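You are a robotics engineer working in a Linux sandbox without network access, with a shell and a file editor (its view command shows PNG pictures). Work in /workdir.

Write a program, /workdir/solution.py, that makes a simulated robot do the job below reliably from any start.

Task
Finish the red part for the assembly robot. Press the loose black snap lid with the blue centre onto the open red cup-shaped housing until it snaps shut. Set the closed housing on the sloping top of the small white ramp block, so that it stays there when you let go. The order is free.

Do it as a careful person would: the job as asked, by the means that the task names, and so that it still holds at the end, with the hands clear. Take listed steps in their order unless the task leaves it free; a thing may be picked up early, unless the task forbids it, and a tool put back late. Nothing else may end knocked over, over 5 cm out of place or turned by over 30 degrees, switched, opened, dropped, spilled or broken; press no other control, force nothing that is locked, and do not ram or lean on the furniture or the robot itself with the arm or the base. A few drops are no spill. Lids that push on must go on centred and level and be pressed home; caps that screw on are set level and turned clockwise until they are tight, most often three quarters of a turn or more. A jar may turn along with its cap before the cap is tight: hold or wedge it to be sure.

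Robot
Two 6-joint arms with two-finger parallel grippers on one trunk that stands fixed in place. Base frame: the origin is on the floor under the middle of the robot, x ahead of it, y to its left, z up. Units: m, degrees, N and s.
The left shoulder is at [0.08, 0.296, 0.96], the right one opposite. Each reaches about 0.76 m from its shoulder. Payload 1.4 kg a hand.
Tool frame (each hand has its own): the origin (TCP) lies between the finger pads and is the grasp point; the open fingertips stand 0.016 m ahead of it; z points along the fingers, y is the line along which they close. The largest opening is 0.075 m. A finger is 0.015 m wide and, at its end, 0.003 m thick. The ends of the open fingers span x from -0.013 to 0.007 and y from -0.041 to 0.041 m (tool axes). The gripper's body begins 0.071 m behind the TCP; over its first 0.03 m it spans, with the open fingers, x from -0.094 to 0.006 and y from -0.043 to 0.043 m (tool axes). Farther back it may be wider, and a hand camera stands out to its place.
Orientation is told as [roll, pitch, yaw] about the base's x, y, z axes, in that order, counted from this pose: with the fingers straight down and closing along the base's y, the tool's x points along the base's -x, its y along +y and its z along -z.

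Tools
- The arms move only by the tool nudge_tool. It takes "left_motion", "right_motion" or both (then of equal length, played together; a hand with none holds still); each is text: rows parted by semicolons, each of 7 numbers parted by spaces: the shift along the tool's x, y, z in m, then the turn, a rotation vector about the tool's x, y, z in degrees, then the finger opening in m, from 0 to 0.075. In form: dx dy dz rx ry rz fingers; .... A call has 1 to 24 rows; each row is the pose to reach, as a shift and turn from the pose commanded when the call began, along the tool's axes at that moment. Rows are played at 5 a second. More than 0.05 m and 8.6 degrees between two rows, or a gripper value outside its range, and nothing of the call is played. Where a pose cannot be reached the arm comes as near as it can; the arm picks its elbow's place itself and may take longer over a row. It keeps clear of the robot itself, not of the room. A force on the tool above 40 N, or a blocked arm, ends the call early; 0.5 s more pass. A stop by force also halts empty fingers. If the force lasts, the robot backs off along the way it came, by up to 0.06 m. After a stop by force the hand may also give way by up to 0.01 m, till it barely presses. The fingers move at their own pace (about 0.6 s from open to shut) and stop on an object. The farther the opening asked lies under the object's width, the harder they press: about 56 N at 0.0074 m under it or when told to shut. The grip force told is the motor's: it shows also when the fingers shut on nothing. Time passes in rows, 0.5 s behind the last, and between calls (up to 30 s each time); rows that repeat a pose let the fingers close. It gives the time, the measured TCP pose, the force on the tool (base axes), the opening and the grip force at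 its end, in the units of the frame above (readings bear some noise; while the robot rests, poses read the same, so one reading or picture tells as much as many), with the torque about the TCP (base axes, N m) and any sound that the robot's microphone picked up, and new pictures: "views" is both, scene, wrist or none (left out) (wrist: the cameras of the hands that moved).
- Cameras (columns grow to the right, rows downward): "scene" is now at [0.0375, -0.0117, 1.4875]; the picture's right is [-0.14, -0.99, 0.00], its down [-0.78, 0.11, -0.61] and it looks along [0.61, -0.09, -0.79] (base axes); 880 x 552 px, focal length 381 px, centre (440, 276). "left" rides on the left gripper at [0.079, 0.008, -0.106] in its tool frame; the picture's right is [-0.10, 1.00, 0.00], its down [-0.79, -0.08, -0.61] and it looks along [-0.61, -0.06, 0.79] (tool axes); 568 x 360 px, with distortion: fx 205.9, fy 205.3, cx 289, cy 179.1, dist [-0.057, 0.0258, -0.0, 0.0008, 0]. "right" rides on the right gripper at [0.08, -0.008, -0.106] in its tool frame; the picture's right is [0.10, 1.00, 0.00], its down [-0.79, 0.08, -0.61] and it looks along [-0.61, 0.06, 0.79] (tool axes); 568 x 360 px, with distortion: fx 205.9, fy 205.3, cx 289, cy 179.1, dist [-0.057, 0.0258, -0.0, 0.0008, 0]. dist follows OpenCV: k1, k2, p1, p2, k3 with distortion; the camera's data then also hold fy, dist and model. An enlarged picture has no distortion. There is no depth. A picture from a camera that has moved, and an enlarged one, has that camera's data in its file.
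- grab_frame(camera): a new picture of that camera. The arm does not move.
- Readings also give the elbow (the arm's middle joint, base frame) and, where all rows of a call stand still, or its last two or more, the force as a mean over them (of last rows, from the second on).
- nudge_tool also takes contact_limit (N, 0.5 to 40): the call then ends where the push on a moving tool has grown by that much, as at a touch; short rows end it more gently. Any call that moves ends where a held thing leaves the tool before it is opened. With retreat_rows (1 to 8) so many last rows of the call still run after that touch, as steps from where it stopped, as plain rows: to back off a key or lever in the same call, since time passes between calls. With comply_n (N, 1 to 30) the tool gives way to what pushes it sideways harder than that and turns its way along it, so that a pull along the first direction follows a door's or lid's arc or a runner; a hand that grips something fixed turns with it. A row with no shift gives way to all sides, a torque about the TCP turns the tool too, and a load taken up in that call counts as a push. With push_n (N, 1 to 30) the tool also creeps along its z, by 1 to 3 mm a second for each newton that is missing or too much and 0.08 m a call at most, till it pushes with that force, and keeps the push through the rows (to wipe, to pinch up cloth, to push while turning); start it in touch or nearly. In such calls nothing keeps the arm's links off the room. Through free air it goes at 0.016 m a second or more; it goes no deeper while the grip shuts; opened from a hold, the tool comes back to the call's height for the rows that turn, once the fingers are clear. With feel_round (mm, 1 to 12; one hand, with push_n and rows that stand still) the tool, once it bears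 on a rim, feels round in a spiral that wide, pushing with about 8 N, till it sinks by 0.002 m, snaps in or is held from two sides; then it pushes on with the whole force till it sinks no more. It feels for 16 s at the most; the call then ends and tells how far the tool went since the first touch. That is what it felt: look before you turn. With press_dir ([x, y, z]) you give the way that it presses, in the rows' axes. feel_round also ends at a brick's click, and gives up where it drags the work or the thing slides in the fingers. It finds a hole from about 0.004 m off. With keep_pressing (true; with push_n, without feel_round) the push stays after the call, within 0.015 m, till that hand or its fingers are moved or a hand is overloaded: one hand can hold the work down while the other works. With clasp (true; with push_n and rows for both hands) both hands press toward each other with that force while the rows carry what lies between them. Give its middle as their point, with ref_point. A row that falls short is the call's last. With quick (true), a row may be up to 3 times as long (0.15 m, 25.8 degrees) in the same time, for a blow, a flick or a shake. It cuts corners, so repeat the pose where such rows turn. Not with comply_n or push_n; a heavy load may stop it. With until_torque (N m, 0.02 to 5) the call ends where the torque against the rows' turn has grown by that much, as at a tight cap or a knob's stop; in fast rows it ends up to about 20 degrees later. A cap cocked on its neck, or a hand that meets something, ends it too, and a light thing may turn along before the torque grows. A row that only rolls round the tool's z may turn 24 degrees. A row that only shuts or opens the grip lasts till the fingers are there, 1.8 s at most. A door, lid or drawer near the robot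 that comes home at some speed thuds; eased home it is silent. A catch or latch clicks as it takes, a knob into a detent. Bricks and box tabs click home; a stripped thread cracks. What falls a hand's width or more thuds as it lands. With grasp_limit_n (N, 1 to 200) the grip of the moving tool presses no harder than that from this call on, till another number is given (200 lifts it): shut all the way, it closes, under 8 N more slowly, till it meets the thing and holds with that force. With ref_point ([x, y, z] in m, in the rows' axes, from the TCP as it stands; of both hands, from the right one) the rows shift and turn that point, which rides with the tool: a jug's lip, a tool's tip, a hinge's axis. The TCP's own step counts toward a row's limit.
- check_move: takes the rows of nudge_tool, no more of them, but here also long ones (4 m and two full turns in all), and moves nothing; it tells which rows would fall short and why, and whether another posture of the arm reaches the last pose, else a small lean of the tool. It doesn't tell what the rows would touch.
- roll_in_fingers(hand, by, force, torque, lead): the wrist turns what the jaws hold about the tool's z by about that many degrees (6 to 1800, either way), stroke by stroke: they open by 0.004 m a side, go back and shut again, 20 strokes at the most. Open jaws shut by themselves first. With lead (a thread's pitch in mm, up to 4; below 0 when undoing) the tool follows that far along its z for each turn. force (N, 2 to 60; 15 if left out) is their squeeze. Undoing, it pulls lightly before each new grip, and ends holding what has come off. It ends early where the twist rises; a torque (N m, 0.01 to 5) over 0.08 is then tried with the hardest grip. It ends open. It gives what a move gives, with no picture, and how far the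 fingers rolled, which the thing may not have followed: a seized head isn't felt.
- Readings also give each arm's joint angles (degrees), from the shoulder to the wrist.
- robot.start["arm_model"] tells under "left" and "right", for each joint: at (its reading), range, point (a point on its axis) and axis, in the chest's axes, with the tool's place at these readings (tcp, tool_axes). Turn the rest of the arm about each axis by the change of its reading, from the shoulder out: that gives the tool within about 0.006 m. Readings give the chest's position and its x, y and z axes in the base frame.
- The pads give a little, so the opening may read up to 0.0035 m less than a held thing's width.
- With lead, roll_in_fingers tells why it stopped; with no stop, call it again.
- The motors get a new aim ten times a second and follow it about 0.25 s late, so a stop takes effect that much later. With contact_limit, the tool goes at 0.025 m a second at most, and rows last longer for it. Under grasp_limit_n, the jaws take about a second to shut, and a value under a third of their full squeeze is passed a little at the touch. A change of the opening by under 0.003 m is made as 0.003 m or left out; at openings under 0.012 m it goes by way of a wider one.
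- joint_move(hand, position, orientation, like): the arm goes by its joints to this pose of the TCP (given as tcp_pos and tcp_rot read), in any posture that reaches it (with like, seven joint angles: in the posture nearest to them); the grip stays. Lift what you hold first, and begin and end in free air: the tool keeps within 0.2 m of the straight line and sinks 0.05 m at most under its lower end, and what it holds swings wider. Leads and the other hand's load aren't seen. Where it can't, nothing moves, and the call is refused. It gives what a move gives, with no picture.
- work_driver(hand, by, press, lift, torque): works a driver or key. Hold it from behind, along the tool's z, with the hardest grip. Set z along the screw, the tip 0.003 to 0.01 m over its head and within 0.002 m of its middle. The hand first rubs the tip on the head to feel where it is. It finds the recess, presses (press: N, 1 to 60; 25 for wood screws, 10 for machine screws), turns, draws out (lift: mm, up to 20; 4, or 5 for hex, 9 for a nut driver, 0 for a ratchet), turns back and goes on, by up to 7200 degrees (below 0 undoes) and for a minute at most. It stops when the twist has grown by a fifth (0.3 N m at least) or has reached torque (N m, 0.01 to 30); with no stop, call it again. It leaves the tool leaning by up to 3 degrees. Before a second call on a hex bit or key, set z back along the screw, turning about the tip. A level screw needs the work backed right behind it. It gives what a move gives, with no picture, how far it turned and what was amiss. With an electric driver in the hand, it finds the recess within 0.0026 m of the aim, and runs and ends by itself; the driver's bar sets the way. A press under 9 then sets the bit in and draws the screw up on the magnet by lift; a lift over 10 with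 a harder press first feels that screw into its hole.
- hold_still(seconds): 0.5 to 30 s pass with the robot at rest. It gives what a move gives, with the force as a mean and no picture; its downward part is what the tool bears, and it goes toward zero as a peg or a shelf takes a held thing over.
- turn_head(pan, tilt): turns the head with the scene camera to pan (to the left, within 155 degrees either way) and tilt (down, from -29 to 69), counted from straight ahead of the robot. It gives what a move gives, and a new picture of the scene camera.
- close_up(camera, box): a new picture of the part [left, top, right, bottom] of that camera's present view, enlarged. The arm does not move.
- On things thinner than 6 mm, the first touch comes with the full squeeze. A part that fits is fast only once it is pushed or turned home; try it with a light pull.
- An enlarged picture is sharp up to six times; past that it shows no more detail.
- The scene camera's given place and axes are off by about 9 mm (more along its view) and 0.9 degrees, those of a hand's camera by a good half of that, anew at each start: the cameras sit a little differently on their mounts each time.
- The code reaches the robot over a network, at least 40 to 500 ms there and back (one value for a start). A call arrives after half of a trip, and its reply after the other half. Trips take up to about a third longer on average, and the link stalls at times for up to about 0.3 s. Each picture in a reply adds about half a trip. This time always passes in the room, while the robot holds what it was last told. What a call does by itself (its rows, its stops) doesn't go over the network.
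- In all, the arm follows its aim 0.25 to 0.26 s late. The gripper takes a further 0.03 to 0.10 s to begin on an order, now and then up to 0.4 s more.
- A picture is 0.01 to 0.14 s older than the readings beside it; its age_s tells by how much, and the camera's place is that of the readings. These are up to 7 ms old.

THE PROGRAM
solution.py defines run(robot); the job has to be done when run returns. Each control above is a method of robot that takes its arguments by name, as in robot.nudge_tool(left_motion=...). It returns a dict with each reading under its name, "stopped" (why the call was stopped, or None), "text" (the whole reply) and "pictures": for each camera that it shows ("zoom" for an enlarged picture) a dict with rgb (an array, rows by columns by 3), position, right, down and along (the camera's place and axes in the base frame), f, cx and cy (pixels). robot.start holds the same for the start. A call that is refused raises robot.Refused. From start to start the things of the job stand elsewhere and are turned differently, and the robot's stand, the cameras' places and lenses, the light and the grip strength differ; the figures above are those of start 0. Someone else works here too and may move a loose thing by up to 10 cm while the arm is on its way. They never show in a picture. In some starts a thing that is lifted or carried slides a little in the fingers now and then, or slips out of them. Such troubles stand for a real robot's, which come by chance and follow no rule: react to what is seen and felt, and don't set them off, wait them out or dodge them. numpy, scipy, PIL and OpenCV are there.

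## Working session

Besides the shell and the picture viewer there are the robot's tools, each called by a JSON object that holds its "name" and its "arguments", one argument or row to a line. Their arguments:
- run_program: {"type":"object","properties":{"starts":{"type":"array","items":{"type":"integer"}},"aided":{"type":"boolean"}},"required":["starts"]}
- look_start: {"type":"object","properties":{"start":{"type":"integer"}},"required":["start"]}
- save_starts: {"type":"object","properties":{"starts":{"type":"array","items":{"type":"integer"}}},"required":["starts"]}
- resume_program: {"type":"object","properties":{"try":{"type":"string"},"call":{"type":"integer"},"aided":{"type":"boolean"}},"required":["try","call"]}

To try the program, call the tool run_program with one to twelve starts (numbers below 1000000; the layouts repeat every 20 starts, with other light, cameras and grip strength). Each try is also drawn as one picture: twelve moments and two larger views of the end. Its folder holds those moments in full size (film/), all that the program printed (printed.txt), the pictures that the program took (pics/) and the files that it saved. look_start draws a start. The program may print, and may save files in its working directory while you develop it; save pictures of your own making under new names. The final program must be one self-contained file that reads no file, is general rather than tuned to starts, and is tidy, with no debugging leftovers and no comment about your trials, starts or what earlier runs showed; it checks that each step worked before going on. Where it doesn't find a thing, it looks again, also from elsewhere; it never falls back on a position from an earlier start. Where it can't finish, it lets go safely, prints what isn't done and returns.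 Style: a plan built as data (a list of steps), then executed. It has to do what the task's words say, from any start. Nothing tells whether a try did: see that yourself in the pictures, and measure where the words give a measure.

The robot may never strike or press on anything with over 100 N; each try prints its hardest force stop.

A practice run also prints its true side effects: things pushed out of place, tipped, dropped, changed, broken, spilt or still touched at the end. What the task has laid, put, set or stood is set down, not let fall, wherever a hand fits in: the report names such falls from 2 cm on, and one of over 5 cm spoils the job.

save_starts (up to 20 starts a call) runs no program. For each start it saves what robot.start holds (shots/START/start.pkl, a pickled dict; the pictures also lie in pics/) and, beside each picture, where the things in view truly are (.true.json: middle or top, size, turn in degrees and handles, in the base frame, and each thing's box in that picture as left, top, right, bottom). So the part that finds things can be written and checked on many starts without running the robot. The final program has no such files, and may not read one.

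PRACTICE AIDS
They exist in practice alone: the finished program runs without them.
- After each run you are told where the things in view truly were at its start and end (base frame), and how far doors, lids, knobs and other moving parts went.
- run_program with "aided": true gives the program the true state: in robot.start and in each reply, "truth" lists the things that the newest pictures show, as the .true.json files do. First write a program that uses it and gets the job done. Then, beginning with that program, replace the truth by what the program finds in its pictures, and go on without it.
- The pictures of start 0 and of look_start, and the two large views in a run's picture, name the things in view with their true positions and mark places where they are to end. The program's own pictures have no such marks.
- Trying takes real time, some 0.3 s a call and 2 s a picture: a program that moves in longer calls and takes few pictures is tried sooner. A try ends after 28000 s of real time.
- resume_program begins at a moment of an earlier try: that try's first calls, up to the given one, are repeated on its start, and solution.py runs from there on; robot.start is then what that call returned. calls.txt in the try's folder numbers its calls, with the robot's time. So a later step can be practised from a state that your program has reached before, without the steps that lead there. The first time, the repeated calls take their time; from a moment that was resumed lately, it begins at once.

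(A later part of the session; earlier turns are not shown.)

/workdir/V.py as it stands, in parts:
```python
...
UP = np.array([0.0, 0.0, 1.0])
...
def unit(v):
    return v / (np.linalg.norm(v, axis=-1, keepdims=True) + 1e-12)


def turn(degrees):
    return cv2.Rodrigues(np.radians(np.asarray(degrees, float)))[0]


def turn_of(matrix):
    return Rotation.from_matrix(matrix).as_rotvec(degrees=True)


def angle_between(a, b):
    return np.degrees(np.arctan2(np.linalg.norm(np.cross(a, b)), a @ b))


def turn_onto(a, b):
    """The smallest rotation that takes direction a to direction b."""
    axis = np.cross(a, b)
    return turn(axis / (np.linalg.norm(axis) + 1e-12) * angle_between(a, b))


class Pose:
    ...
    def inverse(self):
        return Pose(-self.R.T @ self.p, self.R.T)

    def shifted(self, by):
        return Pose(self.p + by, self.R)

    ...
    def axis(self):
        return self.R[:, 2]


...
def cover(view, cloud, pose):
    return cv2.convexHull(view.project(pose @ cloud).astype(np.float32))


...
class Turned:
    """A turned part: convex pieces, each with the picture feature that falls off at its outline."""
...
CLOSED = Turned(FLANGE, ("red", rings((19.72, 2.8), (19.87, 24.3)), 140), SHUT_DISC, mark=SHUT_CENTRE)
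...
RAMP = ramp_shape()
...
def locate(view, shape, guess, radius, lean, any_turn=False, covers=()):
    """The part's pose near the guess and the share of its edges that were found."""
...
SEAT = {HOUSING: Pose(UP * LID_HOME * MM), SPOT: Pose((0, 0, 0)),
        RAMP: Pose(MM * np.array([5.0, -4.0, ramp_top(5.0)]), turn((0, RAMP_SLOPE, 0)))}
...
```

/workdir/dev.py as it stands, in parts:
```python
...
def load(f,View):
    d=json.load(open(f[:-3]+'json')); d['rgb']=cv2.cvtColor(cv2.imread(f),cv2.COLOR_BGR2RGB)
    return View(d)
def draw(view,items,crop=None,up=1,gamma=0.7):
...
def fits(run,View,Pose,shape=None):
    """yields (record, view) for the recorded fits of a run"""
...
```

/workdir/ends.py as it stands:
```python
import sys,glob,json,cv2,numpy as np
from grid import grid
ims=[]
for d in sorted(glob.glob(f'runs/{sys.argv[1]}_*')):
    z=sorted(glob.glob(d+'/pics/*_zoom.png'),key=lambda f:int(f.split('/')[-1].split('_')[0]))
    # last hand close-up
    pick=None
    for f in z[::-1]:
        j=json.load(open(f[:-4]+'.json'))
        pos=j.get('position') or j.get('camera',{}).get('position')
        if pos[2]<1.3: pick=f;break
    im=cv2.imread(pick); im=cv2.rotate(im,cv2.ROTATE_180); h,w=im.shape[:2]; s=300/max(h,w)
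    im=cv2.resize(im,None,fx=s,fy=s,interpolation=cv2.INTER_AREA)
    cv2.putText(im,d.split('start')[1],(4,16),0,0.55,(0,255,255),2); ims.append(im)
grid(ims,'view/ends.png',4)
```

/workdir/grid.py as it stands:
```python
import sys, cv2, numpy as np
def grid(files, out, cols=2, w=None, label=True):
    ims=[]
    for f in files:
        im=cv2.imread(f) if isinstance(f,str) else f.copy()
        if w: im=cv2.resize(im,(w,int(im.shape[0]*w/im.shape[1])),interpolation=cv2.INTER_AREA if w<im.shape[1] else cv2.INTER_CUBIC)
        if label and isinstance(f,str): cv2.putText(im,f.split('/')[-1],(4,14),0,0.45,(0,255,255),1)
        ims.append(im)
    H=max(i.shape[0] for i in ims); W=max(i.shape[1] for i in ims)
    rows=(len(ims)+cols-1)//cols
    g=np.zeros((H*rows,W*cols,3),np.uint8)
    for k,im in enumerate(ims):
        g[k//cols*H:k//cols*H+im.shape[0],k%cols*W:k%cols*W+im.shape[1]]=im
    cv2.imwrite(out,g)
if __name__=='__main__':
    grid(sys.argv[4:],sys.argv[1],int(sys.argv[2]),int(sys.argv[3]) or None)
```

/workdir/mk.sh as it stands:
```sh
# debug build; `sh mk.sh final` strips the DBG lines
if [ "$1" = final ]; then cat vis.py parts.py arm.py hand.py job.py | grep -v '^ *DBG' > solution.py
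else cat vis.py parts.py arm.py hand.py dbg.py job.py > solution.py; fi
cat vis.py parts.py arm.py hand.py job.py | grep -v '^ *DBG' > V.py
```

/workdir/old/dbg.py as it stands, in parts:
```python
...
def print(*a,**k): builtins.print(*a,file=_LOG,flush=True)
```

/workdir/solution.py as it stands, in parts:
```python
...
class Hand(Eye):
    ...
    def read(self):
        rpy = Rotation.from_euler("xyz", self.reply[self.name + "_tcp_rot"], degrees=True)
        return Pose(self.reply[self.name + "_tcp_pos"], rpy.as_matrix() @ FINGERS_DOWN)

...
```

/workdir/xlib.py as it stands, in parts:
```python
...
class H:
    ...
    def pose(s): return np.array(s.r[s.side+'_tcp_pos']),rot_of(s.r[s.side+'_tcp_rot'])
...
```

```bash
cd /workdir && d=runs/035_start257; python3 grid.py view/a.png 3 420 $d/dbg_112.jpg $d/dbg_113.jpg $d/dbg_114.jpg; sed -n '/pic 110/,/pic 115/p' $d/log.txt | cut -c1-200; grep -n "SIGHT ramp" $d/log.txt | tail -2
```

```text
   pic 110 closed housing [ 0.5815 -0.0144  0.9504] lean [-12.7  17.7] share 0.98
PLAN [('l', 'closed housing', 'ramp')]
STEP pick left closed housing ramp
   l t370.8 at [ 593.3   -2.  1029. ] q [23.7 43.3 50.2 32.3 71.8 13.5] lag [ 0.5   0.13  0.56 -0.83 -0.21  0.11] F [-9.6, 4.0, -3.3] w 0.0745 0.1 
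      miss r,t,z [1.7 2.4 0.5]
   pic 111 closed housing [ 0.5981 -0.0122  0.9264] lean [-12.7  17.9] share 1.0
   pic 112 closed housing [ 0.5979 -0.0122  0.9266] lean [-12.9  17.9] share 0.99
ARRIVE closed housing [  5.   3. -13.]
   l t373.4 at [607.7   7.3 980. ] q [22.4 50.  46.5 34.1 71.  11.5] lag [0.   0.45 0.02 0.09 0.27 0.26] F [-12.8, 4.9, -4.0] w 0.0554 0.0 
      miss r,t,z [ 0.4  1.8 -1.1]
   pic 113 closed housing [ 0.5994 -0.0119  0.9271] lean [-12.9  17.8] share 0.73
   l t375.2 at [600.4   0.4 955.1] q [23.5 52.8 44.9 36.7 72.4 12.7] lag [ 0.27  0.7  -0.61  0.41  0.24  0.19] F [-14.5, 6.4, -3.6] w 0.0554 0.1 
      miss r,t,z [-0.3  0.8 -1. ]
   pic 114 closed housing [ 0.6056 -0.0206  0.9277] lean [-11.2  19.4] share 0.46
TROUBLE the closed housing is not where it was
   l t378.5 at [ 600.7    2.2 1007.4] q [23.2 50.4 39.5 40.7 72.  12.9] lag [ 0.04 -1.26  0.07 -0.04 -0.17  0.36] F [1.2, 0.7, -1.8] w 0.0554 0.0 
      miss r,t,z [ 0.4  1.7 -1.2]
   l t388.4 at [ 245.6  456.3 1036.5] q [-40.3  -0.8  91.6  83.4  89.9   1.1] lag [-0.06  0.52 -0.69  0.64  0.33 -0.04] F [-1.5, 0.6, -1.1] w 0.0745 0.0 
      miss r,t,z [-5.1  0.4  0.8]
   pic 115 ramp [ 0.5745 -0.0157  0.933 ] lean [0.4 0.2] share 0.69
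220:SIGHT ramp rtz [-0.11  1.36  8.1 ] ang 1.0 tip in part [-0.6  0.1 12. ] g 42.7 skew [ 0.4 -5.8  0.8]
224:SIGHT ramp rtz [ 0.95  1.65 -1.87] ang 0.8 tip in part [-0.5  0.1 12. ] g 42.6 skew [ 0.7 -6.3  0.7]
```

View /workdir/view/a.png

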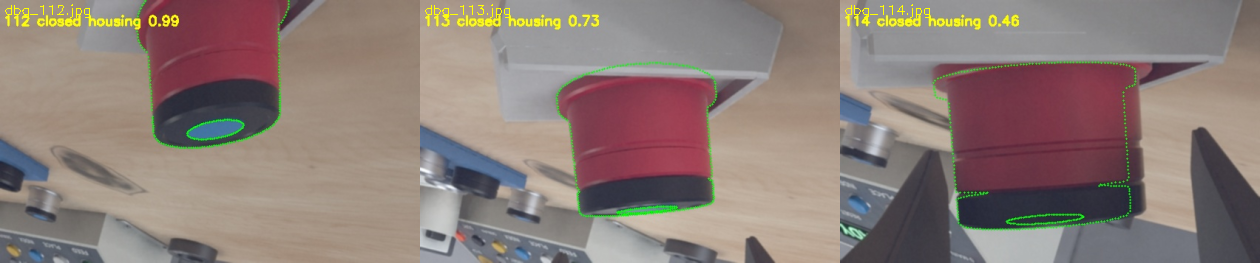

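```bash
cd /workdir && export OMP_NUM_THREADS=1 && for d in runs/0[23]*_start*; do [ -f $d/log.txt ] && grep -h "^SIGHT" $d/log.txt | sed 's/.* g \([0-9]*\)\..*/\1/' | sort -n | tail -1; done | sort -n | uniq -c | tr '\n' ';'; cat > t15.py <<'EOF'
import numpy as np
import V
from V import *
import dev
old=Turned.edges
def new(self,view,pose):
    for e in old(self,view,pose):
        if e[0]=='blue' and unit(view.pose.p-pose@self.mark.mean(0))@pose.axis<0.03: continue
        yield e
for r,v in dev.fits('runs/035_start257',View,Pose,('closed housing',)):
    if r['n'] in (113,114,120,121,128,135) or 85<r['n']<110:
        el=np.degrees(np.arcsin(unit(v.pose.p-r['guess']@CLOSED.mark.mean(0))@r['guess'].axis))
        Turned.edges=new
        p,s=locate(v,CLOSED,r['guess'],r['radius'],r['lean'],False,r['covers'])
        print(r['n'],round(el,1),round(r['share'],2),(r['pose'].p-r['guess'].p).round(4),'->',round(s,2),(p.p-r['guess'].p).round(4))
EOF
python3 t15.py
```

```text
      1 24;     13 27;     22 28;      5 29;     11 30;     17 31;      1 32;      4 34;      5 37;      1 38;      3 39;      2 40;      1 41;      2 42;      4 43;      1 46;      1 52;86 -3.9 0.49 [ 0.007  -0.0103  0.0011] -> 0.61 [ 0.0048 -0.0091  0.0001]
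89 24.4 0.98 [-0.0118  0.0021  0.011 ] -> 0.98 [-0.0118  0.0021  0.011 ]
90 12.6 1.0 [ 0.0057  0.0026 -0.0129] -> 1.0 [ 0.0057  0.0026 -0.0129]
91 15.7 1.0 [-0.0004  0.0003  0.0002] -> 1.0 [-0.0004  0.0003  0.0002]
92 4.8 0.67 [0.0014 0.0001 0.0009] -> 0.67 [0.0014 0.0001 0.0009]
93 -3.6 0.51 [ 0.0071 -0.0096  0.0016] -> 0.6 [ 0.0057 -0.0091  0.0008]
96 24.3 0.98 [-0.0118  0.0021  0.0109] -> 0.98 [-0.0118  0.0021  0.0109]
97 12.7 1.0 [ 0.0054  0.0023 -0.0129] -> 1.0 [ 0.0054  0.0023 -0.0129]
98 15.9 0.99 [-0.0004  0.0003  0.0002] -> 0.99 [-0.0004  0.0003  0.0002]
99 5.7 0.66 [0.002  0.0014 0.0007] -> 0.66 [0.002  0.0014 0.0007]
100 -3.0 0.46 [ 0.0062 -0.0101  0.0013] -> 0.63 [ 0.0073 -0.0072 -0.0007]
103 24.3 0.98 [-0.0118  0.0021  0.011 ] -> 0.98 [-0.0118  0.0021  0.011 ]
104 12.2 1.0 [ 0.0058  0.0029 -0.013 ] -> 1.0 [ 0.0058  0.0029 -0.013 ]
105 15.2 0.99 [-0.0003  0.0002  0.0001] -> 0.99 [-0.0003  0.0002  0.0001]
106 4.7 0.72 [0.0018 0.0007 0.0009] -> 0.72 [0.0018 0.0007 0.0009]
107 -3.0 0.5 [ 0.0064 -0.0067 -0.0012] -> 0.65 [ 0.0066 -0.0067 -0.0013]
113 4.7 0.73 [0.0015 0.0003 0.0005] -> 0.73 [0.0015 0.0003 0.0005]
114 -4.1 0.46 [ 0.0062 -0.0087  0.0006] -> 0.61 [ 0.0051 -0.0079  0.0003]
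120 4.8 0.76 [0.0019 0.0014 0.0005] -> 0.76 [0.0019 0.0014 0.0005]
121 -2.8 0.51 [ 0.0062 -0.0102  0.0007] -> 0.55 [ 0.0046 -0.0095 -0.0002]
128 -2.9 0.51 [ 0.007  -0.0073 -0.0012] -> 0.69 [ 0.0071 -0.0074 -0.0013]
135 -4.0 0.47 [ 0.0055 -0.0103  0.0006] -> 0.62 [ 0.0044 -0.0093 -0.    ]
```

```bash
cd /workdir && sh mk.sh final && cp solution.py keep/final_ctx7_a.py && wc -l solution.py && awk 'length>120{print FILENAME": "FNR": "length}' solution.py; grep -n -i "dbg\|debug\|truth\|open(\|pickle\|imwrite\|trial\|earlier run\|start [0-9]" solution.py; grep -n "#" solution.py | grep -v "# -----" | cut -c1-150; python3 -m pyflakes solution.py 2>&1 | head; python3 - <<'EOF'
import ast,re
s=open('/workdir/solution.py').read(); t=ast.parse(s)
names=[n.name for n in ast.walk(t) if isinstance(n,(ast.FunctionDef,ast.ClassDef))]
names+=[x.id for n in t.body if isinstance(n,ast.Assign) for tg in n.targets for x in ast.walk(tg) if isinstance(x,ast.Name)]
print('unused:',[n for n in names if len(re.findall(r'\b'+n+r'\b',s))<2])
EOF
```

```text
1291 solution.py
239:LEAST_SHOWN = 0.6       # edges that are hidden beyond this part of them count as not found
376:PATCH = {HOUSING: ("red", 0.013, 300, 3500), CLOSED: ("red", 0.008, 200, 3500),      # colour, height, mm²
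378:WORK_AREA = np.array([(0.25, -0.55), (0.73, 0.55)])     # corners of the part of the bench that the arms reach
447:STIFFNESS = np.radians([80, 80, 80, 40, 10, 10])          # N m for a degree of lag
448:FRICTION = np.array([0.15, 0.8, 0.55, 0.4, 0.22, 0.33])   # degrees by which a moving joint lags
452:ELBOW_PACE = 0.1                                          # most that the elbow's leverage may change in a row
540:TIP = np.array([0.0062, 0.0, 0.0155])      # midway between the corners of the fingertips, in the tool's frame
546:LONGEST_LAG = 0.105                        # an aim farther from the tool than this counts as a blocked arm
797:GRIP_HEIGHT = {LID: 0.0046, HOUSING: 0.011, CLOSED: 0.012}      # of the fingertips above the part's foot
798:TILTS = (28, 31, 25, 34, 22, 37, 40, 43, 46, 49, 53, 57)        # of the fingers against the part's axis
799:SWINGS = (0, 10, -10, 20, -20, 30, -30, 45, -45)                # of the hand about the part's axis
800:LEANS = {HOUSING: (0,), SPOT: (0,), RAMP: (0, 4, 8, 12, 16, 20)}    # of the load against its seat
804:PRESS_REACH = 0.006                                             # more reach to spare for pressing
878:FLAT = 3.5                  # a housing that leans more against the slope rides on the lip or the rail
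python3.13: No module named pyflakes
unused: ['run', '__matmul__', 'ELBOW']
```

{"name": "run_program", "arguments": {
  "starts": [280,281,282,283,284,285,286,287,288,289,290,291]
}}

```text
start 280: the program ran to its end; ended at 154 s after 112 calls; force stops 0; side effects: none; picture: runs/036_start280/film.png
truly, at the start (base frame, m): flanged housing middle [0.514, -0.045, 0.932], turned 53.0 degrees; steep ramp block middle [0.576, 0.085, 0.938], turned 52.0 degrees; snap lid middle [0.55, -0.111, 0.925], turned 0.0 degrees; card box middle [0.695, 0.288, 0.95], turned 21.0 degrees; workpiece middle [0.715, -0.281, 0.936], turned 120.0 degrees; blue kit tray middle [0.715, -0.306, 0.926], turned 0.0 degrees
truly, at the end (base frame, m): flanged housing middle [0.583, 0.093, 0.951], turned 80.0 degrees; steep ramp block middle [0.577, 0.086, 0.938], turned 52.0 degrees; bench scale tare button middle [0.644, -0.561, 0.939], slid to -0.0 (shut 0.0, open 0.002); workpiece middle [0.549, 0.76, 0.933], turned 50.0 degrees; workpiece middle [0.523, 0.796, 0.933], turned 0.0 degrees; small plastic case middle [0.457, 0.618, 0.662], turned 0.0 degrees
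truly, parts that move: bench scale tare button slides from 0 (shut) to 2 (open) mm: -0 at the start, -0 to -0 on the way, -0 at the end; feed belt key slides from 0 (shut) to 3 (open) mm: -0 at the start, -0 to -0 on the way, -0 at the end
A step failed: the housing is not where it was.
Done: the lid is snapped shut and the closed housing stands on the ramp.

start 281: the program ran to its end; ended at 130 s after 147 calls; force stops 0; side effects: none; picture: runs/036_start281/film.png
truly, at the start (base frame, m): flanged housing middle [0.479, 0.077, 0.932], turned 113.0 degrees; steep ramp block middle [0.48, 0.168, 0.938], turned -149.0 degrees; card box middle [0.645, 0.288, 0.95], turned 21.0 degrees; fixture board middle [0.669, 0.524, 0.923], turned 0.0 degrees; snap lid middle [0.5, -0.087, 0.925], turned 0.0 degrees
truly, at the end (base frame, m): flanged housing middle [0.429, 0.189, 0.951], turned 129.0 degrees; steep ramp block middle [0.437, 0.194, 0.938], turned -142.0 degrees; snap lid middle [0.425, 0.186, 0.964], turned 48.0 degrees; bench scale tare button middle [0.594, -0.537, 0.939], slid to -0.0 (shut 0.0, open 0.002); workpiece middle [0.499, 0.76, 0.933], turned 50.0 degrees; small plastic case middle [0.407, 0.618, 0.662], turned 0.0 degrees; card box middle [0.645, 0.288, 0.95], turned 21.0 degrees; fixture board middle [0.669, 0.524, 0.923], turned 0.0 degrees; bench scale middle [0.68, -0.482, 0.929], turned -90.0 degrees
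truly, parts that move: bench scale tare button slides from 0 (shut) to 2 (open) mm: -0 at the start, -0 to -0 on the way, -0 at the end
A step failed: a part has been moved.
Done: the lid is snapped shut and the closed housing stands on the ramp.

start 282: the program ran to its end; ended at 172 s after 144 calls; force stops 0; side effects: none; picture: runs/036_start282/film.png
truly, at the start (base frame, m): flanged housing middle [0.555, 0.004, 0.932], turned -167.0 degrees; steep ramp block middle [0.478, 0.235, 0.938], turned -104.0 degrees; card box middle [0.645, 0.338, 0.95], turned 21.0 degrees; snap lid middle [0.5, -0.064, 0.925], turned 0.0 degrees
truly, at the end (base frame, m): flanged housing middle [0.47, 0.227, 0.951], turned -142.0 degrees; steep ramp block middle [0.478, 0.235, 0.938], turned -104.0 degrees; snap lid middle [0.469, 0.222, 0.964], turned 51.0 degrees; bench scale tare button middle [0.594, -0.514, 0.939], slid to -0.0 (shut 0.0, open 0.002); card box middle [0.645, 0.338, 0.95], turned 21.0 degrees; workpiece middle [0.499, 0.81, 0.933], turned 50.0 degrees; bench scale middle [0.68, -0.459, 0.929], turned -90.0 degrees; fixture board middle [0.669, 0.574, 0.923], turned 0.0 degrees
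truly, parts that move: bench scale tare button slides from 0 (shut) to 2 (open) mm: -0 at the start, -0 to -0 on the way, -0 at the end; feed belt key slides from 0 (shut) to 3 (open) mm: -0 at the start, -0 to -0 on the way, -0 at the end
Done: the lid is snapped shut and the closed housing stands on the ramp.

start 283: the program ran to its end; ended at 140 s after 108 calls; force stops 0; side effects: none; picture: runs/036_start283/film.png
truly, at the start (base frame, m): flanged housing middle [0.463, -0.079, 0.932], turned 124.0 degrees; steep ramp block middle [0.491, 0.164, 0.938], turned 13.0 degrees; card box middle [0.645, 0.338, 0.95], turned 21.0 degrees; snap lid middle [0.5, -0.153, 0.925], turned 0.0 degrees
truly, at the end (base frame, m): flanged housing middle [0.501, 0.165, 0.951], turned 150.0 degrees; steep ramp block middle [0.491, 0.164, 0.938], turned 13.0 degrees; bench scale tare button middle [0.594, -0.603, 0.939], slid to -0.0 (shut 0.0, open 0.002); snap lid middle [0.506, 0.166, 0.964], turned 33.0 degrees; card box middle [0.645, 0.338, 0.95], turned 21.0 degrees; workpiece middle [0.499, 0.81, 0.933], turned 50.0 degrees
truly, parts that move: bench scale tare button slides from 0 (shut) to 2 (open) mm: -0 at the start, -0 to -0 on the way, -0 at the end; feed belt key slides from 0 (shut) to 3 (open) mm: -0 at the start, -0 to -0 on the way, -0 at the end; place key slides from 0 (shut) to 3 (open) mm: -0 at the start, -0 to -0 on the way, -0 at the end
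Done: the lid is snapped shut and the closed housing stands on the ramp.

start 284: the program ran to its end; ended at 144 s after 93 calls; force stops 0; side effects: none; picture: runs/036_start284/film.png
truly, at the start (base frame, m): flanged housing middle [0.476, -0.007, 0.932], turned -179.0 degrees; steep ramp block middle [0.489, 0.139, 0.938], turned -36.0 degrees; card box middle [0.645, 0.338, 0.95], turned 21.0 degrees; bench scale tare button middle [0.594, -0.624, 0.939], slid to -0.0 (shut 0.0, open 0.002); snap lid middle [0.5, -0.174, 0.925], turned 0.0 degrees
truly, at the end (base frame, m): flanged housing middle [0.495, 0.131, 0.951], turned -157.0 degrees; steep ramp block middle [0.489, 0.139, 0.938], turned -36.0 degrees; bench scale tare button middle [0.594, -0.624, 0.939], slid to -0.0 (shut 0.0, open 0.002); snap lid middle [0.499, 0.127, 0.964], turned 40.0 degrees; card box middle [0.645, 0.338, 0.95], turned 21.0 degrees; blue kit tray middle [0.665, -0.369, 0.926], turned 0.0 degrees; workpiece middle [0.665, -0.344, 0.936], turned 120.0 degrees; workpiece middle [0.499, 0.81, 0.933], turned 50.0 degrees
truly, parts that move: bench scale tare button slides from 0 (shut) to 2 (open) mm: -0 at the start, -0 to -0 on the way, -0 at the end; feed belt key slides from 0 (shut) to 3 (open) mm: -0 at the start, -0 to -0 on the way, -0 at the end; place key slides from 0 (shut) to 3 (open) mm: -0 at the start, -0 to -0 on the way, -0 at the end
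Done: the lid is snapped shut and the closed housing stands on the ramp.

start 285: the program ran to its end; ended at 264 s after 128 calls; force stops 0; side effects: none; picture: runs/036_start285/film.png
truly, at the start (base frame, m): flanged housing middle [0.423, 0.08, 0.932], turned 84.0 degrees; steep ramp block middle [0.49, 0.076, 0.938], turned -93.0 degrees; bench scale tare button middle [0.594, -0.518, 0.939], slid to -0.0 (shut 0.0, open 0.002); card box middle [0.645, 0.438, 0.95], turned 21.0 degrees; snap lid middle [0.5, -0.068, 0.925], turned 0.0 degrees
truly, at the end (base frame, m): flanged housing middle [0.485, 0.066, 0.951], turned 77.0 degrees; steep ramp block middle [0.49, 0.075, 0.938], turned -93.0 degrees; bench scale tare button middle [0.594, -0.518, 0.939], slid to -0.0 (shut 0.0, open 0.002); card box middle [0.645, 0.438, 0.95], turned 21.0 degrees; gauge probe middle [0.655, -0.625, 1.092], slid to -0.0 (shut 0.0, open 0.05); bench scale middle [0.68, -0.463, 0.929], turned -90.0 degrees
truly, parts that move: bench scale tare button slides from 0 (shut) to 2 (open) mm: -0 at the start, -0 to -0 on the way, -0 at the end; gauge probe slides from 0 (shut) to 50 (open) mm: -0 at the start, -0 to -0 on the way, -0 at the end; feed belt key slides from 0 (shut) to 3 (open) mm: -0 at the start, -0 to -0 on the way, -0 at the end; place key slides from 0 (shut) to 3 (open) mm: -0 at the start, -0 to -0 on the way, -0 at the end
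Done: the lid is snapped shut and the closed housing stands on the ramp.

start 286: the program ran to its end; ended at 243 s after 180 calls; force stops 0; side effects: none; picture: runs/036_start286/film.png
truly, at the start (base frame, m): flanged housing middle [0.487, 0.049, 0.932], turned 87.0 degrees; steep ramp block middle [0.47, 0.128, 0.938], turned -97.0 degrees; snap lid middle [0.55, -0.082, 0.925], turned 0.0 degrees; card box middle [0.695, 0.288, 0.95], turned 21.0 degrees; blue kit tray middle [0.715, -0.277, 0.926], turned 0.0 degrees; workpiece middle [0.715, -0.252, 0.936], turned 120.0 degrees; bench scale tare button middle [0.644, -0.532, 0.939], slid to -0.0 (shut 0.0, open 0.002)
truly, at the end (base frame, m): flanged housing middle [0.466, 0.119, 0.951], turned 95.0 degrees; steep ramp block middle [0.47, 0.128, 0.938], turned -97.0 degrees; bench scale tare button middle [0.644, -0.532, 0.939], slid to -0.0 (shut 0.0, open 0.002); snap lid middle [0.465, 0.113, 0.964], turned 30.0 degrees; workpiece middle [0.549, 0.76, 0.933], turned 50.0 degrees; workpiece middle [0.523, 0.796, 0.933], turned 0.0 degrees
truly, parts that move: bench scale tare button slides from 0 (shut) to 2 (open) mm: -0 at the start, -0 to -0 on the way, -0 at the end; feed belt key slides from 0 (shut) to 3 (open) mm: -0 at the start, -0 to -0 on the way, -0 at the end
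Done: the lid is snapped shut and the closed housing stands on the ramp.

start 287: the program ran to its end; ended at 248 s after 217 calls; force stops 0; side effects: none; picture: runs/036_start287/film.png
truly, at the start (base frame, m): flanged housing middle [0.483, -0.061, 0.932], turned 68.0 degrees; steep ramp block middle [0.518, 0.089, 0.938], turned 138.0 degrees; card box middle [0.645, 0.238, 0.95], turned 21.0 degrees; bench scale tare button middle [0.594, -0.61, 0.939], slid to -0.0 (shut 0.0, open 0.002); snap lid middle [0.5, -0.16, 0.925], turned 0.0 degrees; fixture board middle [0.669, 0.474, 0.923], turned 0.0 degrees
truly, at the end (base frame, m): flanged housing middle [0.517, 0.103, 0.951], turned 79.0 degrees; steep ramp block middle [0.518, 0.09, 0.938], turned 138.0 degrees; workpiece middle [0.499, 0.71, 0.933], turned 50.0 degrees; workpiece middle [0.473, 0.746, 0.933], turned 0.0 degrees; bench scale tare button middle [0.594, -0.61, 0.939], slid to -0.0 (shut 0.0, open 0.002); small plastic case middle [0.407, 0.568, 0.662], turned 0.0 degrees; blue kit tray middle [0.665, -0.355, 0.926], turned 0.0 degrees; fixture board middle [0.669, 0.474, 0.923], turned 0.0 degrees; workpiece middle [0.665, -0.33, 0.936], turned 120.0 degrees; bench scale middle [0.68, -0.555, 0.929], turned -90.0 degrees
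truly, parts that move: bench scale tare button slides from 0 (shut) to 2 (open) mm: -0 at the start, -0 to -0 on the way, -0 at the end
Done: the lid is snapped shut and the closed housing stands on the ramp.

start 288: the program ran to its end; ended at 206 s after 124 calls; force stops 0; side effects: none; picture: runs/036_start288/film.png
truly, at the start (base frame, m): flanged housing middle [0.531, -0.01, 0.932], turned -26.0 degrees; steep ramp block middle [0.452, 0.053, 0.938], turned -6.0 degrees; card box middle [0.645, 0.338, 0.95], turned 21.0 degrees; snap lid middle [0.5, -0.183, 0.925], turned 0.0 degrees; bench scale tare button middle [0.594, -0.633, 0.939], slid to -0.0 (shut 0.0, open 0.002); blue kit tray middle [0.665, -0.378, 0.926], turned 0.0 degrees
truly, at the end (base frame, m): flanged housing middle [0.462, 0.047, 0.951], turned -14.0 degrees; steep ramp block middle [0.453, 0.053, 0.938], turned -5.0 degrees; bench scale tare button middle [0.594, -0.633, 0.939], slid to -0.0 (shut 0.0, open 0.002); card box middle [0.645, 0.338, 0.95], turned 21.0 degrees; blue kit tray middle [0.665, -0.378, 0.926], turned 0.0 degrees; workpiece middle [0.499, 0.81, 0.933], turned 50.0 degrees; workpiece middle [0.665, -0.353, 0.936], turned 120.0 degrees; fixture board middle [0.669, 0.574, 0.923], turned 0.0 degrees; small plastic case middle [0.407, 0.668, 0.662], turned 0.0 degrees
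truly, parts that move: bench scale tare button slides from 0 (shut) to 2 (open) mm: -0 at the start, -0 to -0 on the way, -0 at the end; feed belt key slides from 0 (shut) to 3 (open) mm: -0 at the start, -0 to -0 on the way, -0 at the end; place key slides from 0 (shut) to 3 (open) mm: -0 at the start, -0 to -0 on the way, -0 at the end; index key slides from 0 (shut) to 3 (open) mm: -0 at the start, -0 to -0 on the way, -0 at the end
A step failed: the housing seems to have been moved.
Done: the lid is snapped shut and the closed housing stands on the ramp.

start 289: the program ran to its end; ended at 312 s after 223 calls; force stops 0; side effects: none; picture: runs/036_start289/film.png
truly, at the start (base frame, m): flanged housing middle [0.497, -0.052, 0.932], turned 106.0 degrees; steep ramp block middle [0.485, 0.156, 0.938], turned 56.0 degrees; card box middle [0.645, 0.338, 0.95], turned 21.0 degrees; bench scale tare button middle [0.594, -0.575, 0.939], slid to -0.0 (shut 0.0, open 0.002); fixture board middle [0.669, 0.574, 0.923], turned 0.0 degrees; snap lid middle [0.5, -0.125, 0.925], turned 0.0 degrees
truly, at the end (base frame, m): flanged housing middle [0.494, 0.162, 0.951], turned 121.0 degrees; steep ramp block middle [0.485, 0.156, 0.938], turned 56.0 degrees; bench scale tare button middle [0.594, -0.575, 0.939], slid to -0.0 (shut 0.0, open 0.002); snap lid middle [0.497, 0.167, 0.964], turned 19.0 degrees; card box middle [0.645, 0.338, 0.95], turned 21.0 degrees; workpiece middle [0.499, 0.81, 0.933], turned 50.0 degrees; fixture board middle [0.669, 0.574, 0.923], turned 0.0 degrees; bench scale middle [0.68, -0.52, 0.929], turned -90.0 degrees
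truly, parts that move: bench scale tare button slides from 0 (shut) to 2 (open) mm: -0 at the start, -0 to -0 on the way, -0 at the end; feed belt key slides from 0 (shut) to 3 (open) mm: -0 at the start, -0 to -0 on the way, -0 at the end; place key slides from 0 (shut) to 3 (open) mm: -0 at the start, -0 to -0 on the way, -0 at the end
Done: the lid is snapped shut and the closed housing stands on the ramp.

start 290: the program ran to its end; ended at 518 s after 477 calls; force stops 0; side effects: none; picture: runs/036_start290/film.png
truly, at the start (base frame, m): flanged housing middle [0.49, -0.06, 0.932], turned -90.0 degrees; steep ramp block middle [0.497, 0.088, 0.938], turned -134.0 degrees; card box middle [0.645, 0.338, 0.95], turned 21.0 degrees; snap lid middle [0.5, -0.171, 0.925], turned 0.0 degrees; bench scale tare button middle [0.594, -0.621, 0.939], slid to -0.0 (shut 0.0, open 0.002)
truly, at the end (base frame, m): flanged housing middle [0.484, 0.083, 0.951], turned -53.0 degrees; steep ramp block middle [0.495, 0.086, 0.938], turned -134.0 degrees; bench scale tare button middle [0.594, -0.621, 0.939], slid to -0.0 (shut 0.0, open 0.002); card box middle [0.645, 0.338, 0.95], turned 21.0 degrees; blue kit tray middle [0.665, -0.366, 0.926], turned 0.0 degrees; workpiece middle [0.665, -0.341, 0.936], turned 120.0 degrees; snap lid middle [0.48, 0.079, 0.964], turned 49.0 degrees; workpiece middle [0.499, 0.81, 0.933], turned 50.0 degrees; fixture board middle [0.669, 0.574, 0.923], turned 0.0 degrees; bench scale middle [0.68, -0.566, 0.929], turned -90.0 degrees
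truly, parts that move: bench scale tare button slides from 0 (shut) to 2 (open) mm: -0 at the start, -0 to -0 on the way, -0 at the end; feed belt key slides from 0 (shut) to 3 (open) mm: -0 at the start, -0 to -0 on the way, -0 at the end; place key slides from 0 (shut) to 3 (open) mm: -0 at the start, -0 to -0 on the way, -0 at the end
A step failed: the housing is hard to reach.
A step failed: the closed housing does not stand flat on the ramp.
Done: the lid is snapped shut and the closed housing stands on the ramp.

start 291: the program ran to its end; ended at 210 s after 161 calls; force stops 0; side effects: none; picture: runs/036_start291/film.png
truly, at the start (base frame, m): flanged housing middle [0.476, 0.08, 0.932], turned 39.0 degrees; steep ramp block middle [0.515, 0.195, 0.938], turned 92.0 degrees; card box middle [0.645, 0.238, 0.95], turned 21.0 degrees; bench scale tare button middle [0.594, -0.579, 0.939], slid to -0.0 (shut 0.0, open 0.002); fixture board middle [0.669, 0.474, 0.923], turned 0.0 degrees; snap lid middle [0.5, -0.129, 0.925], turned 0.0 degrees
truly, at the end (base frame, m): flanged housing middle [0.517, 0.206, 0.951], turned 49.0 degrees; steep ramp block middle [0.516, 0.196, 0.938], turned 92.0 degrees; workpiece middle [0.499, 0.71, 0.933], turned 50.0 degrees; workpiece middle [0.473, 0.746, 0.933], turned 0.0 degrees; bench scale tare button middle [0.594, -0.579, 0.939], slid to -0.0 (shut 0.0, open 0.002); snap lid middle [0.517, 0.211, 0.964], turned 43.0 degrees; small plastic case middle [0.407, 0.568, 0.662], turned 0.0 degrees; fixture board middle [0.669, 0.474, 0.923], turned 0.0 degrees; blue kit tray middle [0.665, -0.324, 0.926], turned 0.0 degrees; bench scale middle [0.68, -0.524, 0.929], turned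 -90.0 degrees
truly, parts that move: bench scale tare button slides from 0 (shut) to 2 (open) mm: -0 at the start, -0 to -0 on the way, -0 at the end
Done: the lid is snapped shut and the closed housing stands on the ramp.
```

```bash
cd /workdir; python3 ends.py 036; d=runs/036_start290; wc -l $d/calls.txt; grep -n "0.07500" $d/calls.txt | cut -c1-110 | tail -32; ls $d/pics | tail -90 | grep png | tr '\n' ' '
```

```text
477 runs/036_start290/calls.txt
424_zoom.png 425_zoom.png 426_scene.png 428_zoom.png 429_zoom.png 431_zoom.png 434_zoom.png 436_zoom.png 438_zoom.png 440_zoom.png 442_zoom.png 444_zoom.png 459_zoom.png 463_zoom.png 467_scene.png 468_zoom.png 469_zoom.png 470_zoom.png 471_scene.png 473_zoom.png 475_zoom.png 478_zoom.png 479_zoom.png 481_zoom.png 483_zoom.png 485_zoom.png 487_zoom.png 489_zoom.png 491_zoom.png 492_zoom.png 493_zoom.png 495_zoom.png 497_zoom.png 499_zoom.png 501_zoom.png 504_zoom.png 506_zoom.png 508_zoom.png 512_zoom.png 513_zoom.png 515_scene.png 516_zoom.png 517_zoom.png 518_zoom.png 519_scene.png 
```

View /workdir/view/ends.png

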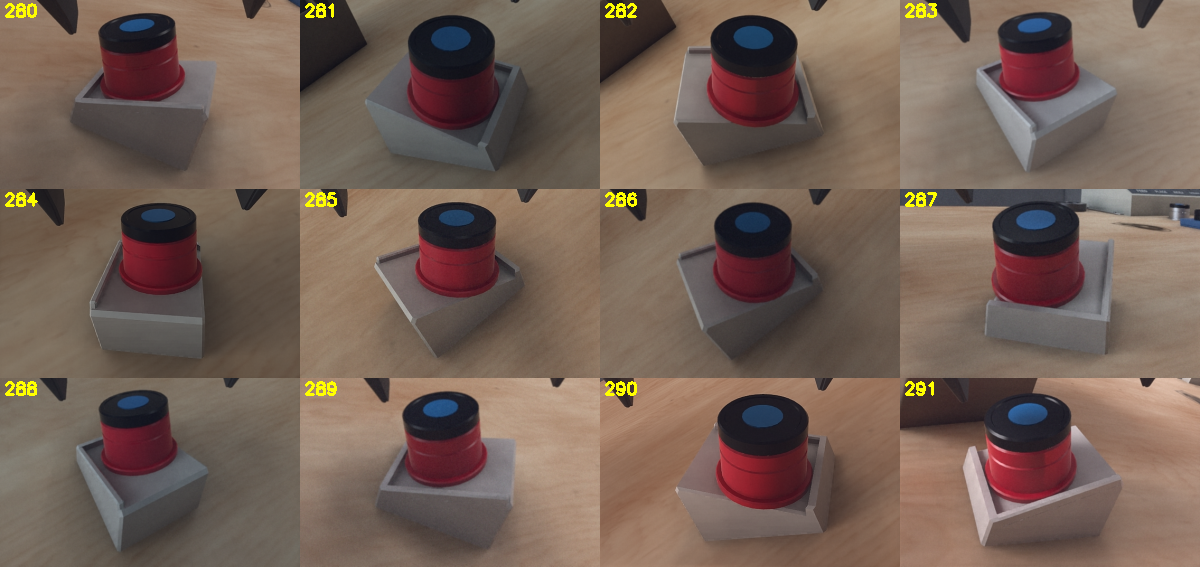

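```bash
cd /workdir && d=runs/036_start290; sed -n '395,440p' $d/calls.txt | cut -c1-150; cat $d/printed.txt; ls runs/036_start287/pics | grep png | tail -14 | tr '\n' ' '
```

```text
395 443.5 s nudge_tool
396 443.6 s close_up
397 444.9 s nudge_tool
398 445.0 s close_up
399 446.7 s nudge_tool
400 446.8 s close_up
401 448.5 s nudge_tool
402 448.6 s close_up
403 450.9 s nudge_tool
404 451.1 s close_up
405 452.6 s nudge_tool
406 453.6 s nudge_tool
407 454.4 s nudge_tool
408 455.5 s nudge_tool
409 456.5 s nudge_tool
410 457.5 s nudge_tool
411 458.5 s nudge_tool
412 459.3 s nudge_tool
413 460.1 s nudge_tool
414 461.0 s nudge_tool
415 462.0 s nudge_tool
416 462.8 s nudge_tool
417 463.6 s nudge_tool
418 463.7 s close_up
419 464.9 s nudge_tool
420 466.3 s nudge_tool
421 467.9 s nudge_tool
422 468.0 s close_up
423 469.2 s nudge_tool
424 473.0 s nudge_tool
425 473.8 s nudge_tool
426 474.9 s turn_head
427 475.1 s close_up
428 475.9 s close_up
429 477.0 s close_up
430 477.4 s grab_frame
431 479.5 s nudge_tool
432 479.6 s close_up
433 481.0 s nudge_tool
434 481.1 s close_up
435 483.4 s nudge_tool
436 484.3 s nudge_tool
437 484.4 s close_up
438 484.8 s close_up
439 486.4 s nudge_tool
440 486.5 s close_up
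A step failed: the housing is hard to reach.
A step failed: the closed housing does not stand flat on the ramp.
Done: the lid is snapped shut and the closed housing stands on the ramp.
223_zoom.png 226_zoom.png 228_zoom.png 230_zoom.png 232_zoom.png 234_zoom.png 239_zoom.png 240_zoom.png 243_scene.png 244_zoom.png 245_zoom.png 246_zoom.png 247_zoom.png 248_scene.png 
```

```bash
cd /workdir && cat > strip.py <<'EOF'
import sys,glob,cv2
from grid import grid
d,a,b=sys.argv[1],int(sys.argv[2]),int(sys.argv[3]); ims=[]
for f in sorted(glob.glob(d+'/pics/*_zoom.png'),key=lambda f:int(f.split('/')[-1].split('_')[0])):
    n=int(f.split('/')[-1].split('_')[0])
    if a<=n<=b:
        im=cv2.rotate(cv2.imread(f),cv2.ROTATE_180); s=240/max(im.shape[:2]); im=cv2.resize(im,None,fx=s,fy=s,interpolation=cv2.INTER_AREA)
        cv2.putText(im,str(n),(4,16),0,0.5,(0,255,255),2); ims.append(im)
grid(ims,'view/a.png',6)
EOF
python3 strip.py runs/036_start290 395 519; sed -n '440,477p' runs/036_start290/calls.txt | awk '{printf "%s:%s ",$1,$4}'
```

```text
440:close_up 441:nudge_tool 442:close_up 443:nudge_tool 444:close_up 445:nudge_tool 446:close_up 447:nudge_tool 448:close_up 449:nudge_tool 450:close_up 451:close_up 452:close_up 453:nudge_tool 454:close_up 455:nudge_tool 456:close_up 457:nudge_tool 458:close_up 459:nudge_tool 460:close_up 461:nudge_tool 462:close_up 463:nudge_tool 464:close_up 465:nudge_tool 466:close_up 467:nudge_tool 468:nudge_tool 469:nudge_tool 470:close_up 471:close_up 472:nudge_tool 473:turn_head 474:close_up 475:close_up 476:close_up 477:grab_frame 
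```

View /workdir/view/a.png

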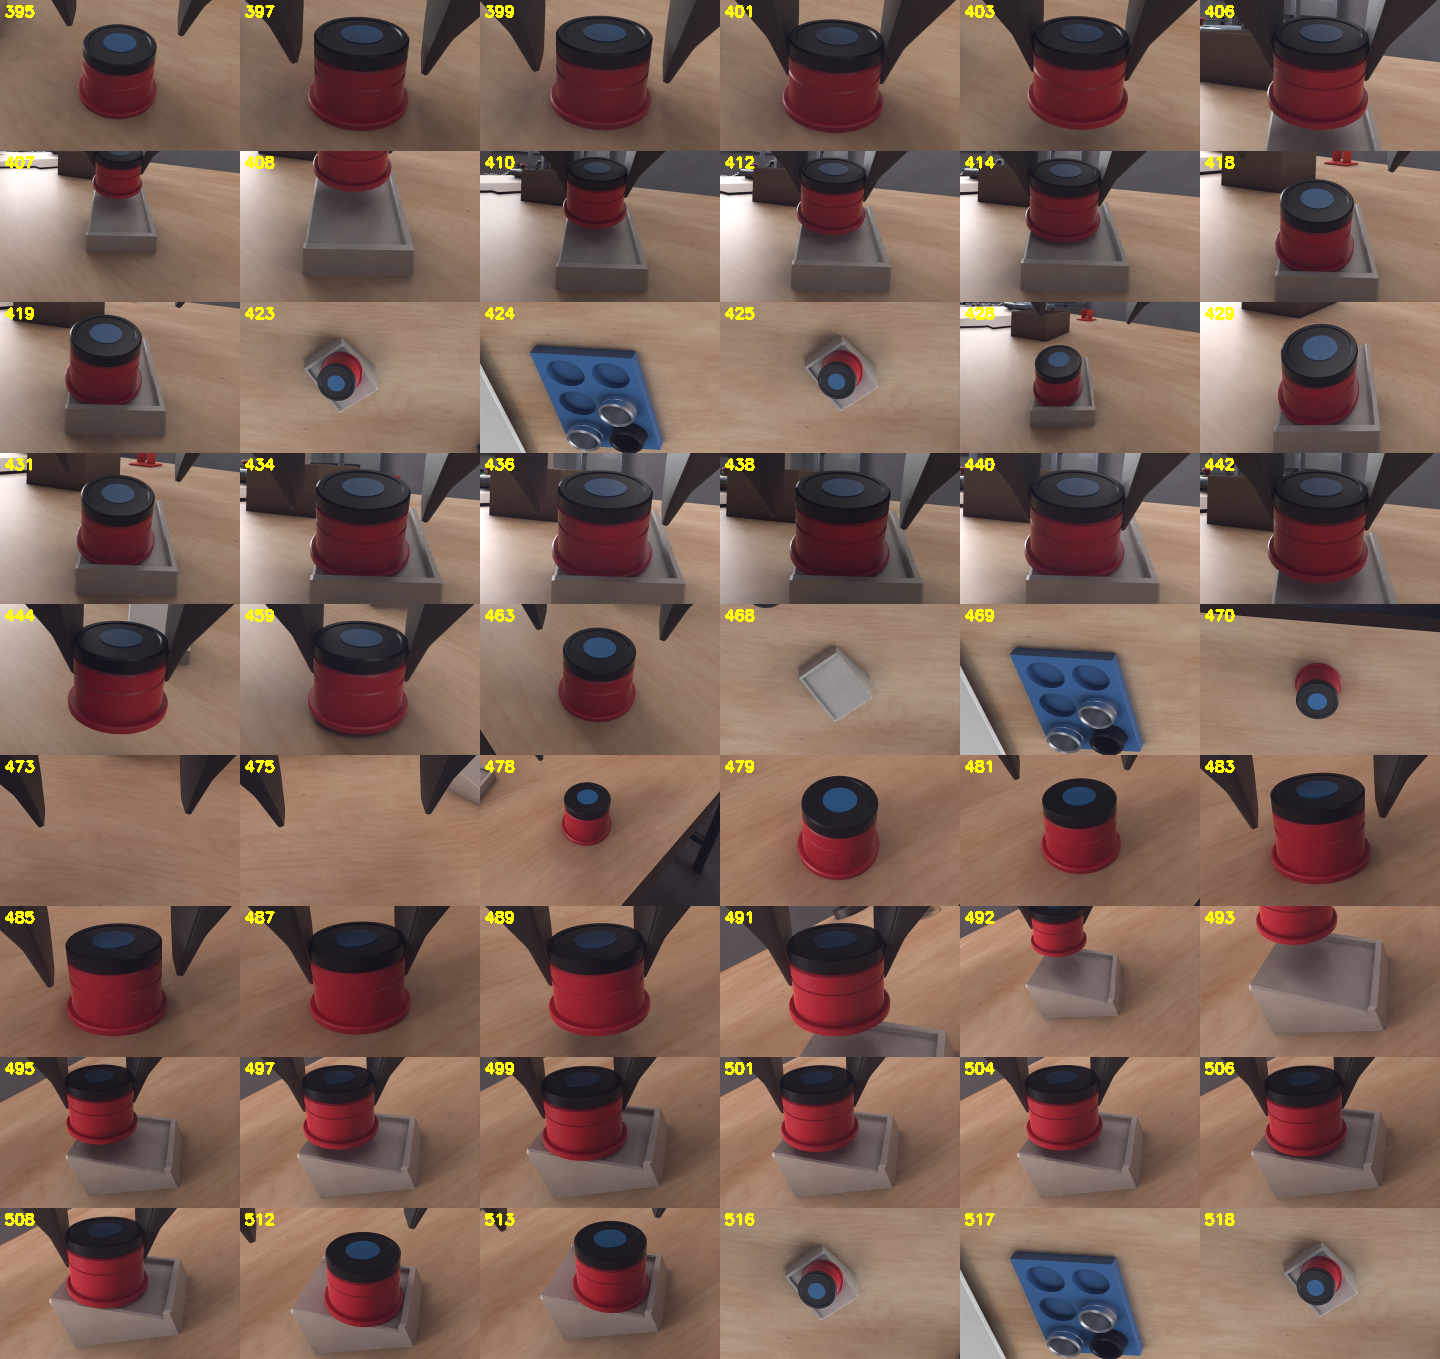

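```bash
cd /workdir && export OMP_NUM_THREADS=1 && cat > t16.py <<'EOF'
import glob,pickle,re,sys,numpy as np,cv2,os
from V import *
import dev
cases=[]
if not os.path.exists('flat_cases.pkl'):
    for d in sorted(glob.glob('runs/03[0-5]_*')):
        L=open(d+'/log.txt').read().splitlines()
        want={}
        for i,l in enumerate(L):
            if l.startswith('FLAT') or (l.startswith('ONRAMP') and d<'runs/035'):
                pics=[(int(m[1]),m[2]) for m in (re.match(r'   pic (\d+) ([a-z ]+?) \[',x) for x in L[:i]) if m]
                want[[p for p in pics if p[1]=='closed housing'][-1][0]]=[p for p in pics if p[1]=='ramp'][-1][0]
        F={}
        for r,v in dev.fits(d,View,Pose,('ramp','closed housing')):
            if r['n'] in want or r['n'] in want.values(): F[r['n']]=(r,v)
        for n,rn in want.items():
            r,v=F[n]; ramp=F[rn][0]['pose']
            v.rgb=v.rgb.astype(np.float16)
            cases.append((d[5:],v,r['pose'],ramp))
    v=dev.load('runs/036_start290/pics/419_zoom.png',View)
    ramp=Pose((0.497,0.088,0.92),turn(UP*-134)); h,s=locate(v,CLOSED,ramp@SEAT[RAMP],0.04,6); h,s=locate(v,CLOSED,h,0.008,6)
    rp,sr=locate(v,RAMP,ramp.shifted(h.p-(ramp@SEAT[RAMP]).p),0.02,6,False,[cover(v,CLOSED.cloud,h)]); print(s,sr)
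    cases.append(('036_290',v,h,rp))
    pickle.dump(cases,open('flat_cases.pkl','wb'))
cases=pickle.load(open('flat_cases.pkl','rb'))
for name,v,h0,ramp in cases:
    v.rgb=v.rgb.astype(np.float32)
    h,s=locate(v,CLOSED,h0,0.008,6)
    rp,sh=locate(v,RAMP,ramp,0.012,6,False,[cover(v,CLOSED.cloud,h)])
    a=(rp@SEAT[RAMP]).inverse()@h
    h2,s2=locate(v,CLOSED,h,0.008,6,False,[cover(v,c,rp) for c in RAMP.corners[1:]])
    b=(rp@SEAT[RAMP]).inverse()@h2
    c=rp.inverse()@v.pose.p
    print(name,f"az {np.degrees(np.arctan2(c[1],c[0])):5.0f} plain {angle_between(a.axis,UP):.1f} {s:.2f} | masked {angle_between(b.axis,UP):.1f} {np.degrees(b.axis[:2]).round(1)} {(b.p*1000).round(1)} {s2:.2f} ramp {sh:.2f}")
EOF
time python3 t16.py | sort -k3 -n | awk '$5>1.0 || $9>1.0 || NF<4'
```

```text
034_start244 az  -168 plain 1.6 0.98 | masked 1.6 [-1.4  0.8] [ 3.2  0.9 -1.4] 0.99 ramp 0.57
035_start264 az  -166 plain 1.2 0.95 | masked 1.2 [0.6 1. ] [ 2.2  1.5 -2.2] 0.95 ramp 0.72
031_start224 az  -165 plain 2.6 0.98 | masked 2.6 [-2.3  1.4] [ 6.6  0.1 -2.8] 0.99 ramp 0.48
036_290 az    -7 plain 4.7 0.87 | masked 4.8 [-4.  -2.6] [-0.3 -1.3 -2.9] 0.95 ramp 0.74
030_start233 az    -1 plain 1.8 0.91 | masked 1.8 [1.8 0.1] [-0.3 -1.6  0.5] 1.00 ramp 0.75
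030_start253 az    -1 plain 2.1 0.90 | masked 2.1 [2.1 0.3] [-0.2 -1.3  0.7] 1.00 ramp 0.62
0.8652482269503546 0.7441860465116279
035_start273 az     1 plain 2.2 0.89 | masked 2.2 [-2.  -0.9] [ 0.2  1.7 -0.8] 0.99 ramp 0.80
035_start273 az     1 plain 2.5 0.89 | masked 2.5 [-2.5 -0.4] [ 0.4  1.5 -0.8] 1.00 ramp 0.73
035_start267 az    11 plain 1.1 0.91 | masked 1.1 [-0.9  0.7] [ 1.9 -0.8  2. ] 1.00 ramp 0.75
034_start251 az    55 plain 5.5 0.93 | masked 5.5 [-5.3  1.2] [1.  3.4 1.5] 0.96 ramp 0.78
031_start234 az   142 plain 1.6 0.99 | masked 1.6 [-0.1  1.6] [-0.5 -2.1  0.6] 0.99 ramp 0.73
034_start254 az   143 plain 1.6 0.95 | masked 1.6 [-0.   1.6] [-0.7 -0.1  0.8] 0.95 ramp 0.72
030_start194 az   144 plain 1.7 0.94 | masked 1.7 [0.1 1.7] [-1.  -2.7  1. ] 0.94 ramp 0.76
033_start248 az   153 plain 1.1 0.99 | masked 1.1 [0.1 1.1] [-1.  -0.1  0.7] 0.99 ramp 0.72
real	1m58.746s
user	1m51.750s
sys	0m3.809s
```

```bash
cd /workdir && export OMP_NUM_THREADS=1 && cat > t17.py <<'EOF'
import pickle,numpy as np,cv2
from V import *
import dev
from grid import grid
cases=pickle.load(open('flat_cases.pkl','rb'))
ims=[]
for name,v,h0,ramp in cases:
    if name not in('036_290','034_start251'): continue
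    v.rgb=v.rgb.astype(np.float32)
    h,s=locate(v,CLOSED,h0,0.008,6)
    rp,sh=locate(v,RAMP,ramp,0.012,6,False,[cover(v,CLOSED.cloud,h)])
    print(name,'ramp lean',turn_of(rp.R.T@turn_onto(UP,rp.axis)@rp.R).round(1),'housing lean',angle_between(h.axis,UP))
    ims+= [cv2.rotate(dev.draw(v,it,crop=(640,640),up=2),cv2.ROTATE_180) for it in ([(CLOSED,h),(RAMP,rp)],)]
grid(ims,'view/a.png',2)
EOF
python3 t17.py
```

```text
034_start251 ramp lean [-0.3  0.3  0. ] housing lean 16.983911255556453
036_290 ramp lean [-0.4  7.9  0. ] housing lean 26.005673091008138
```

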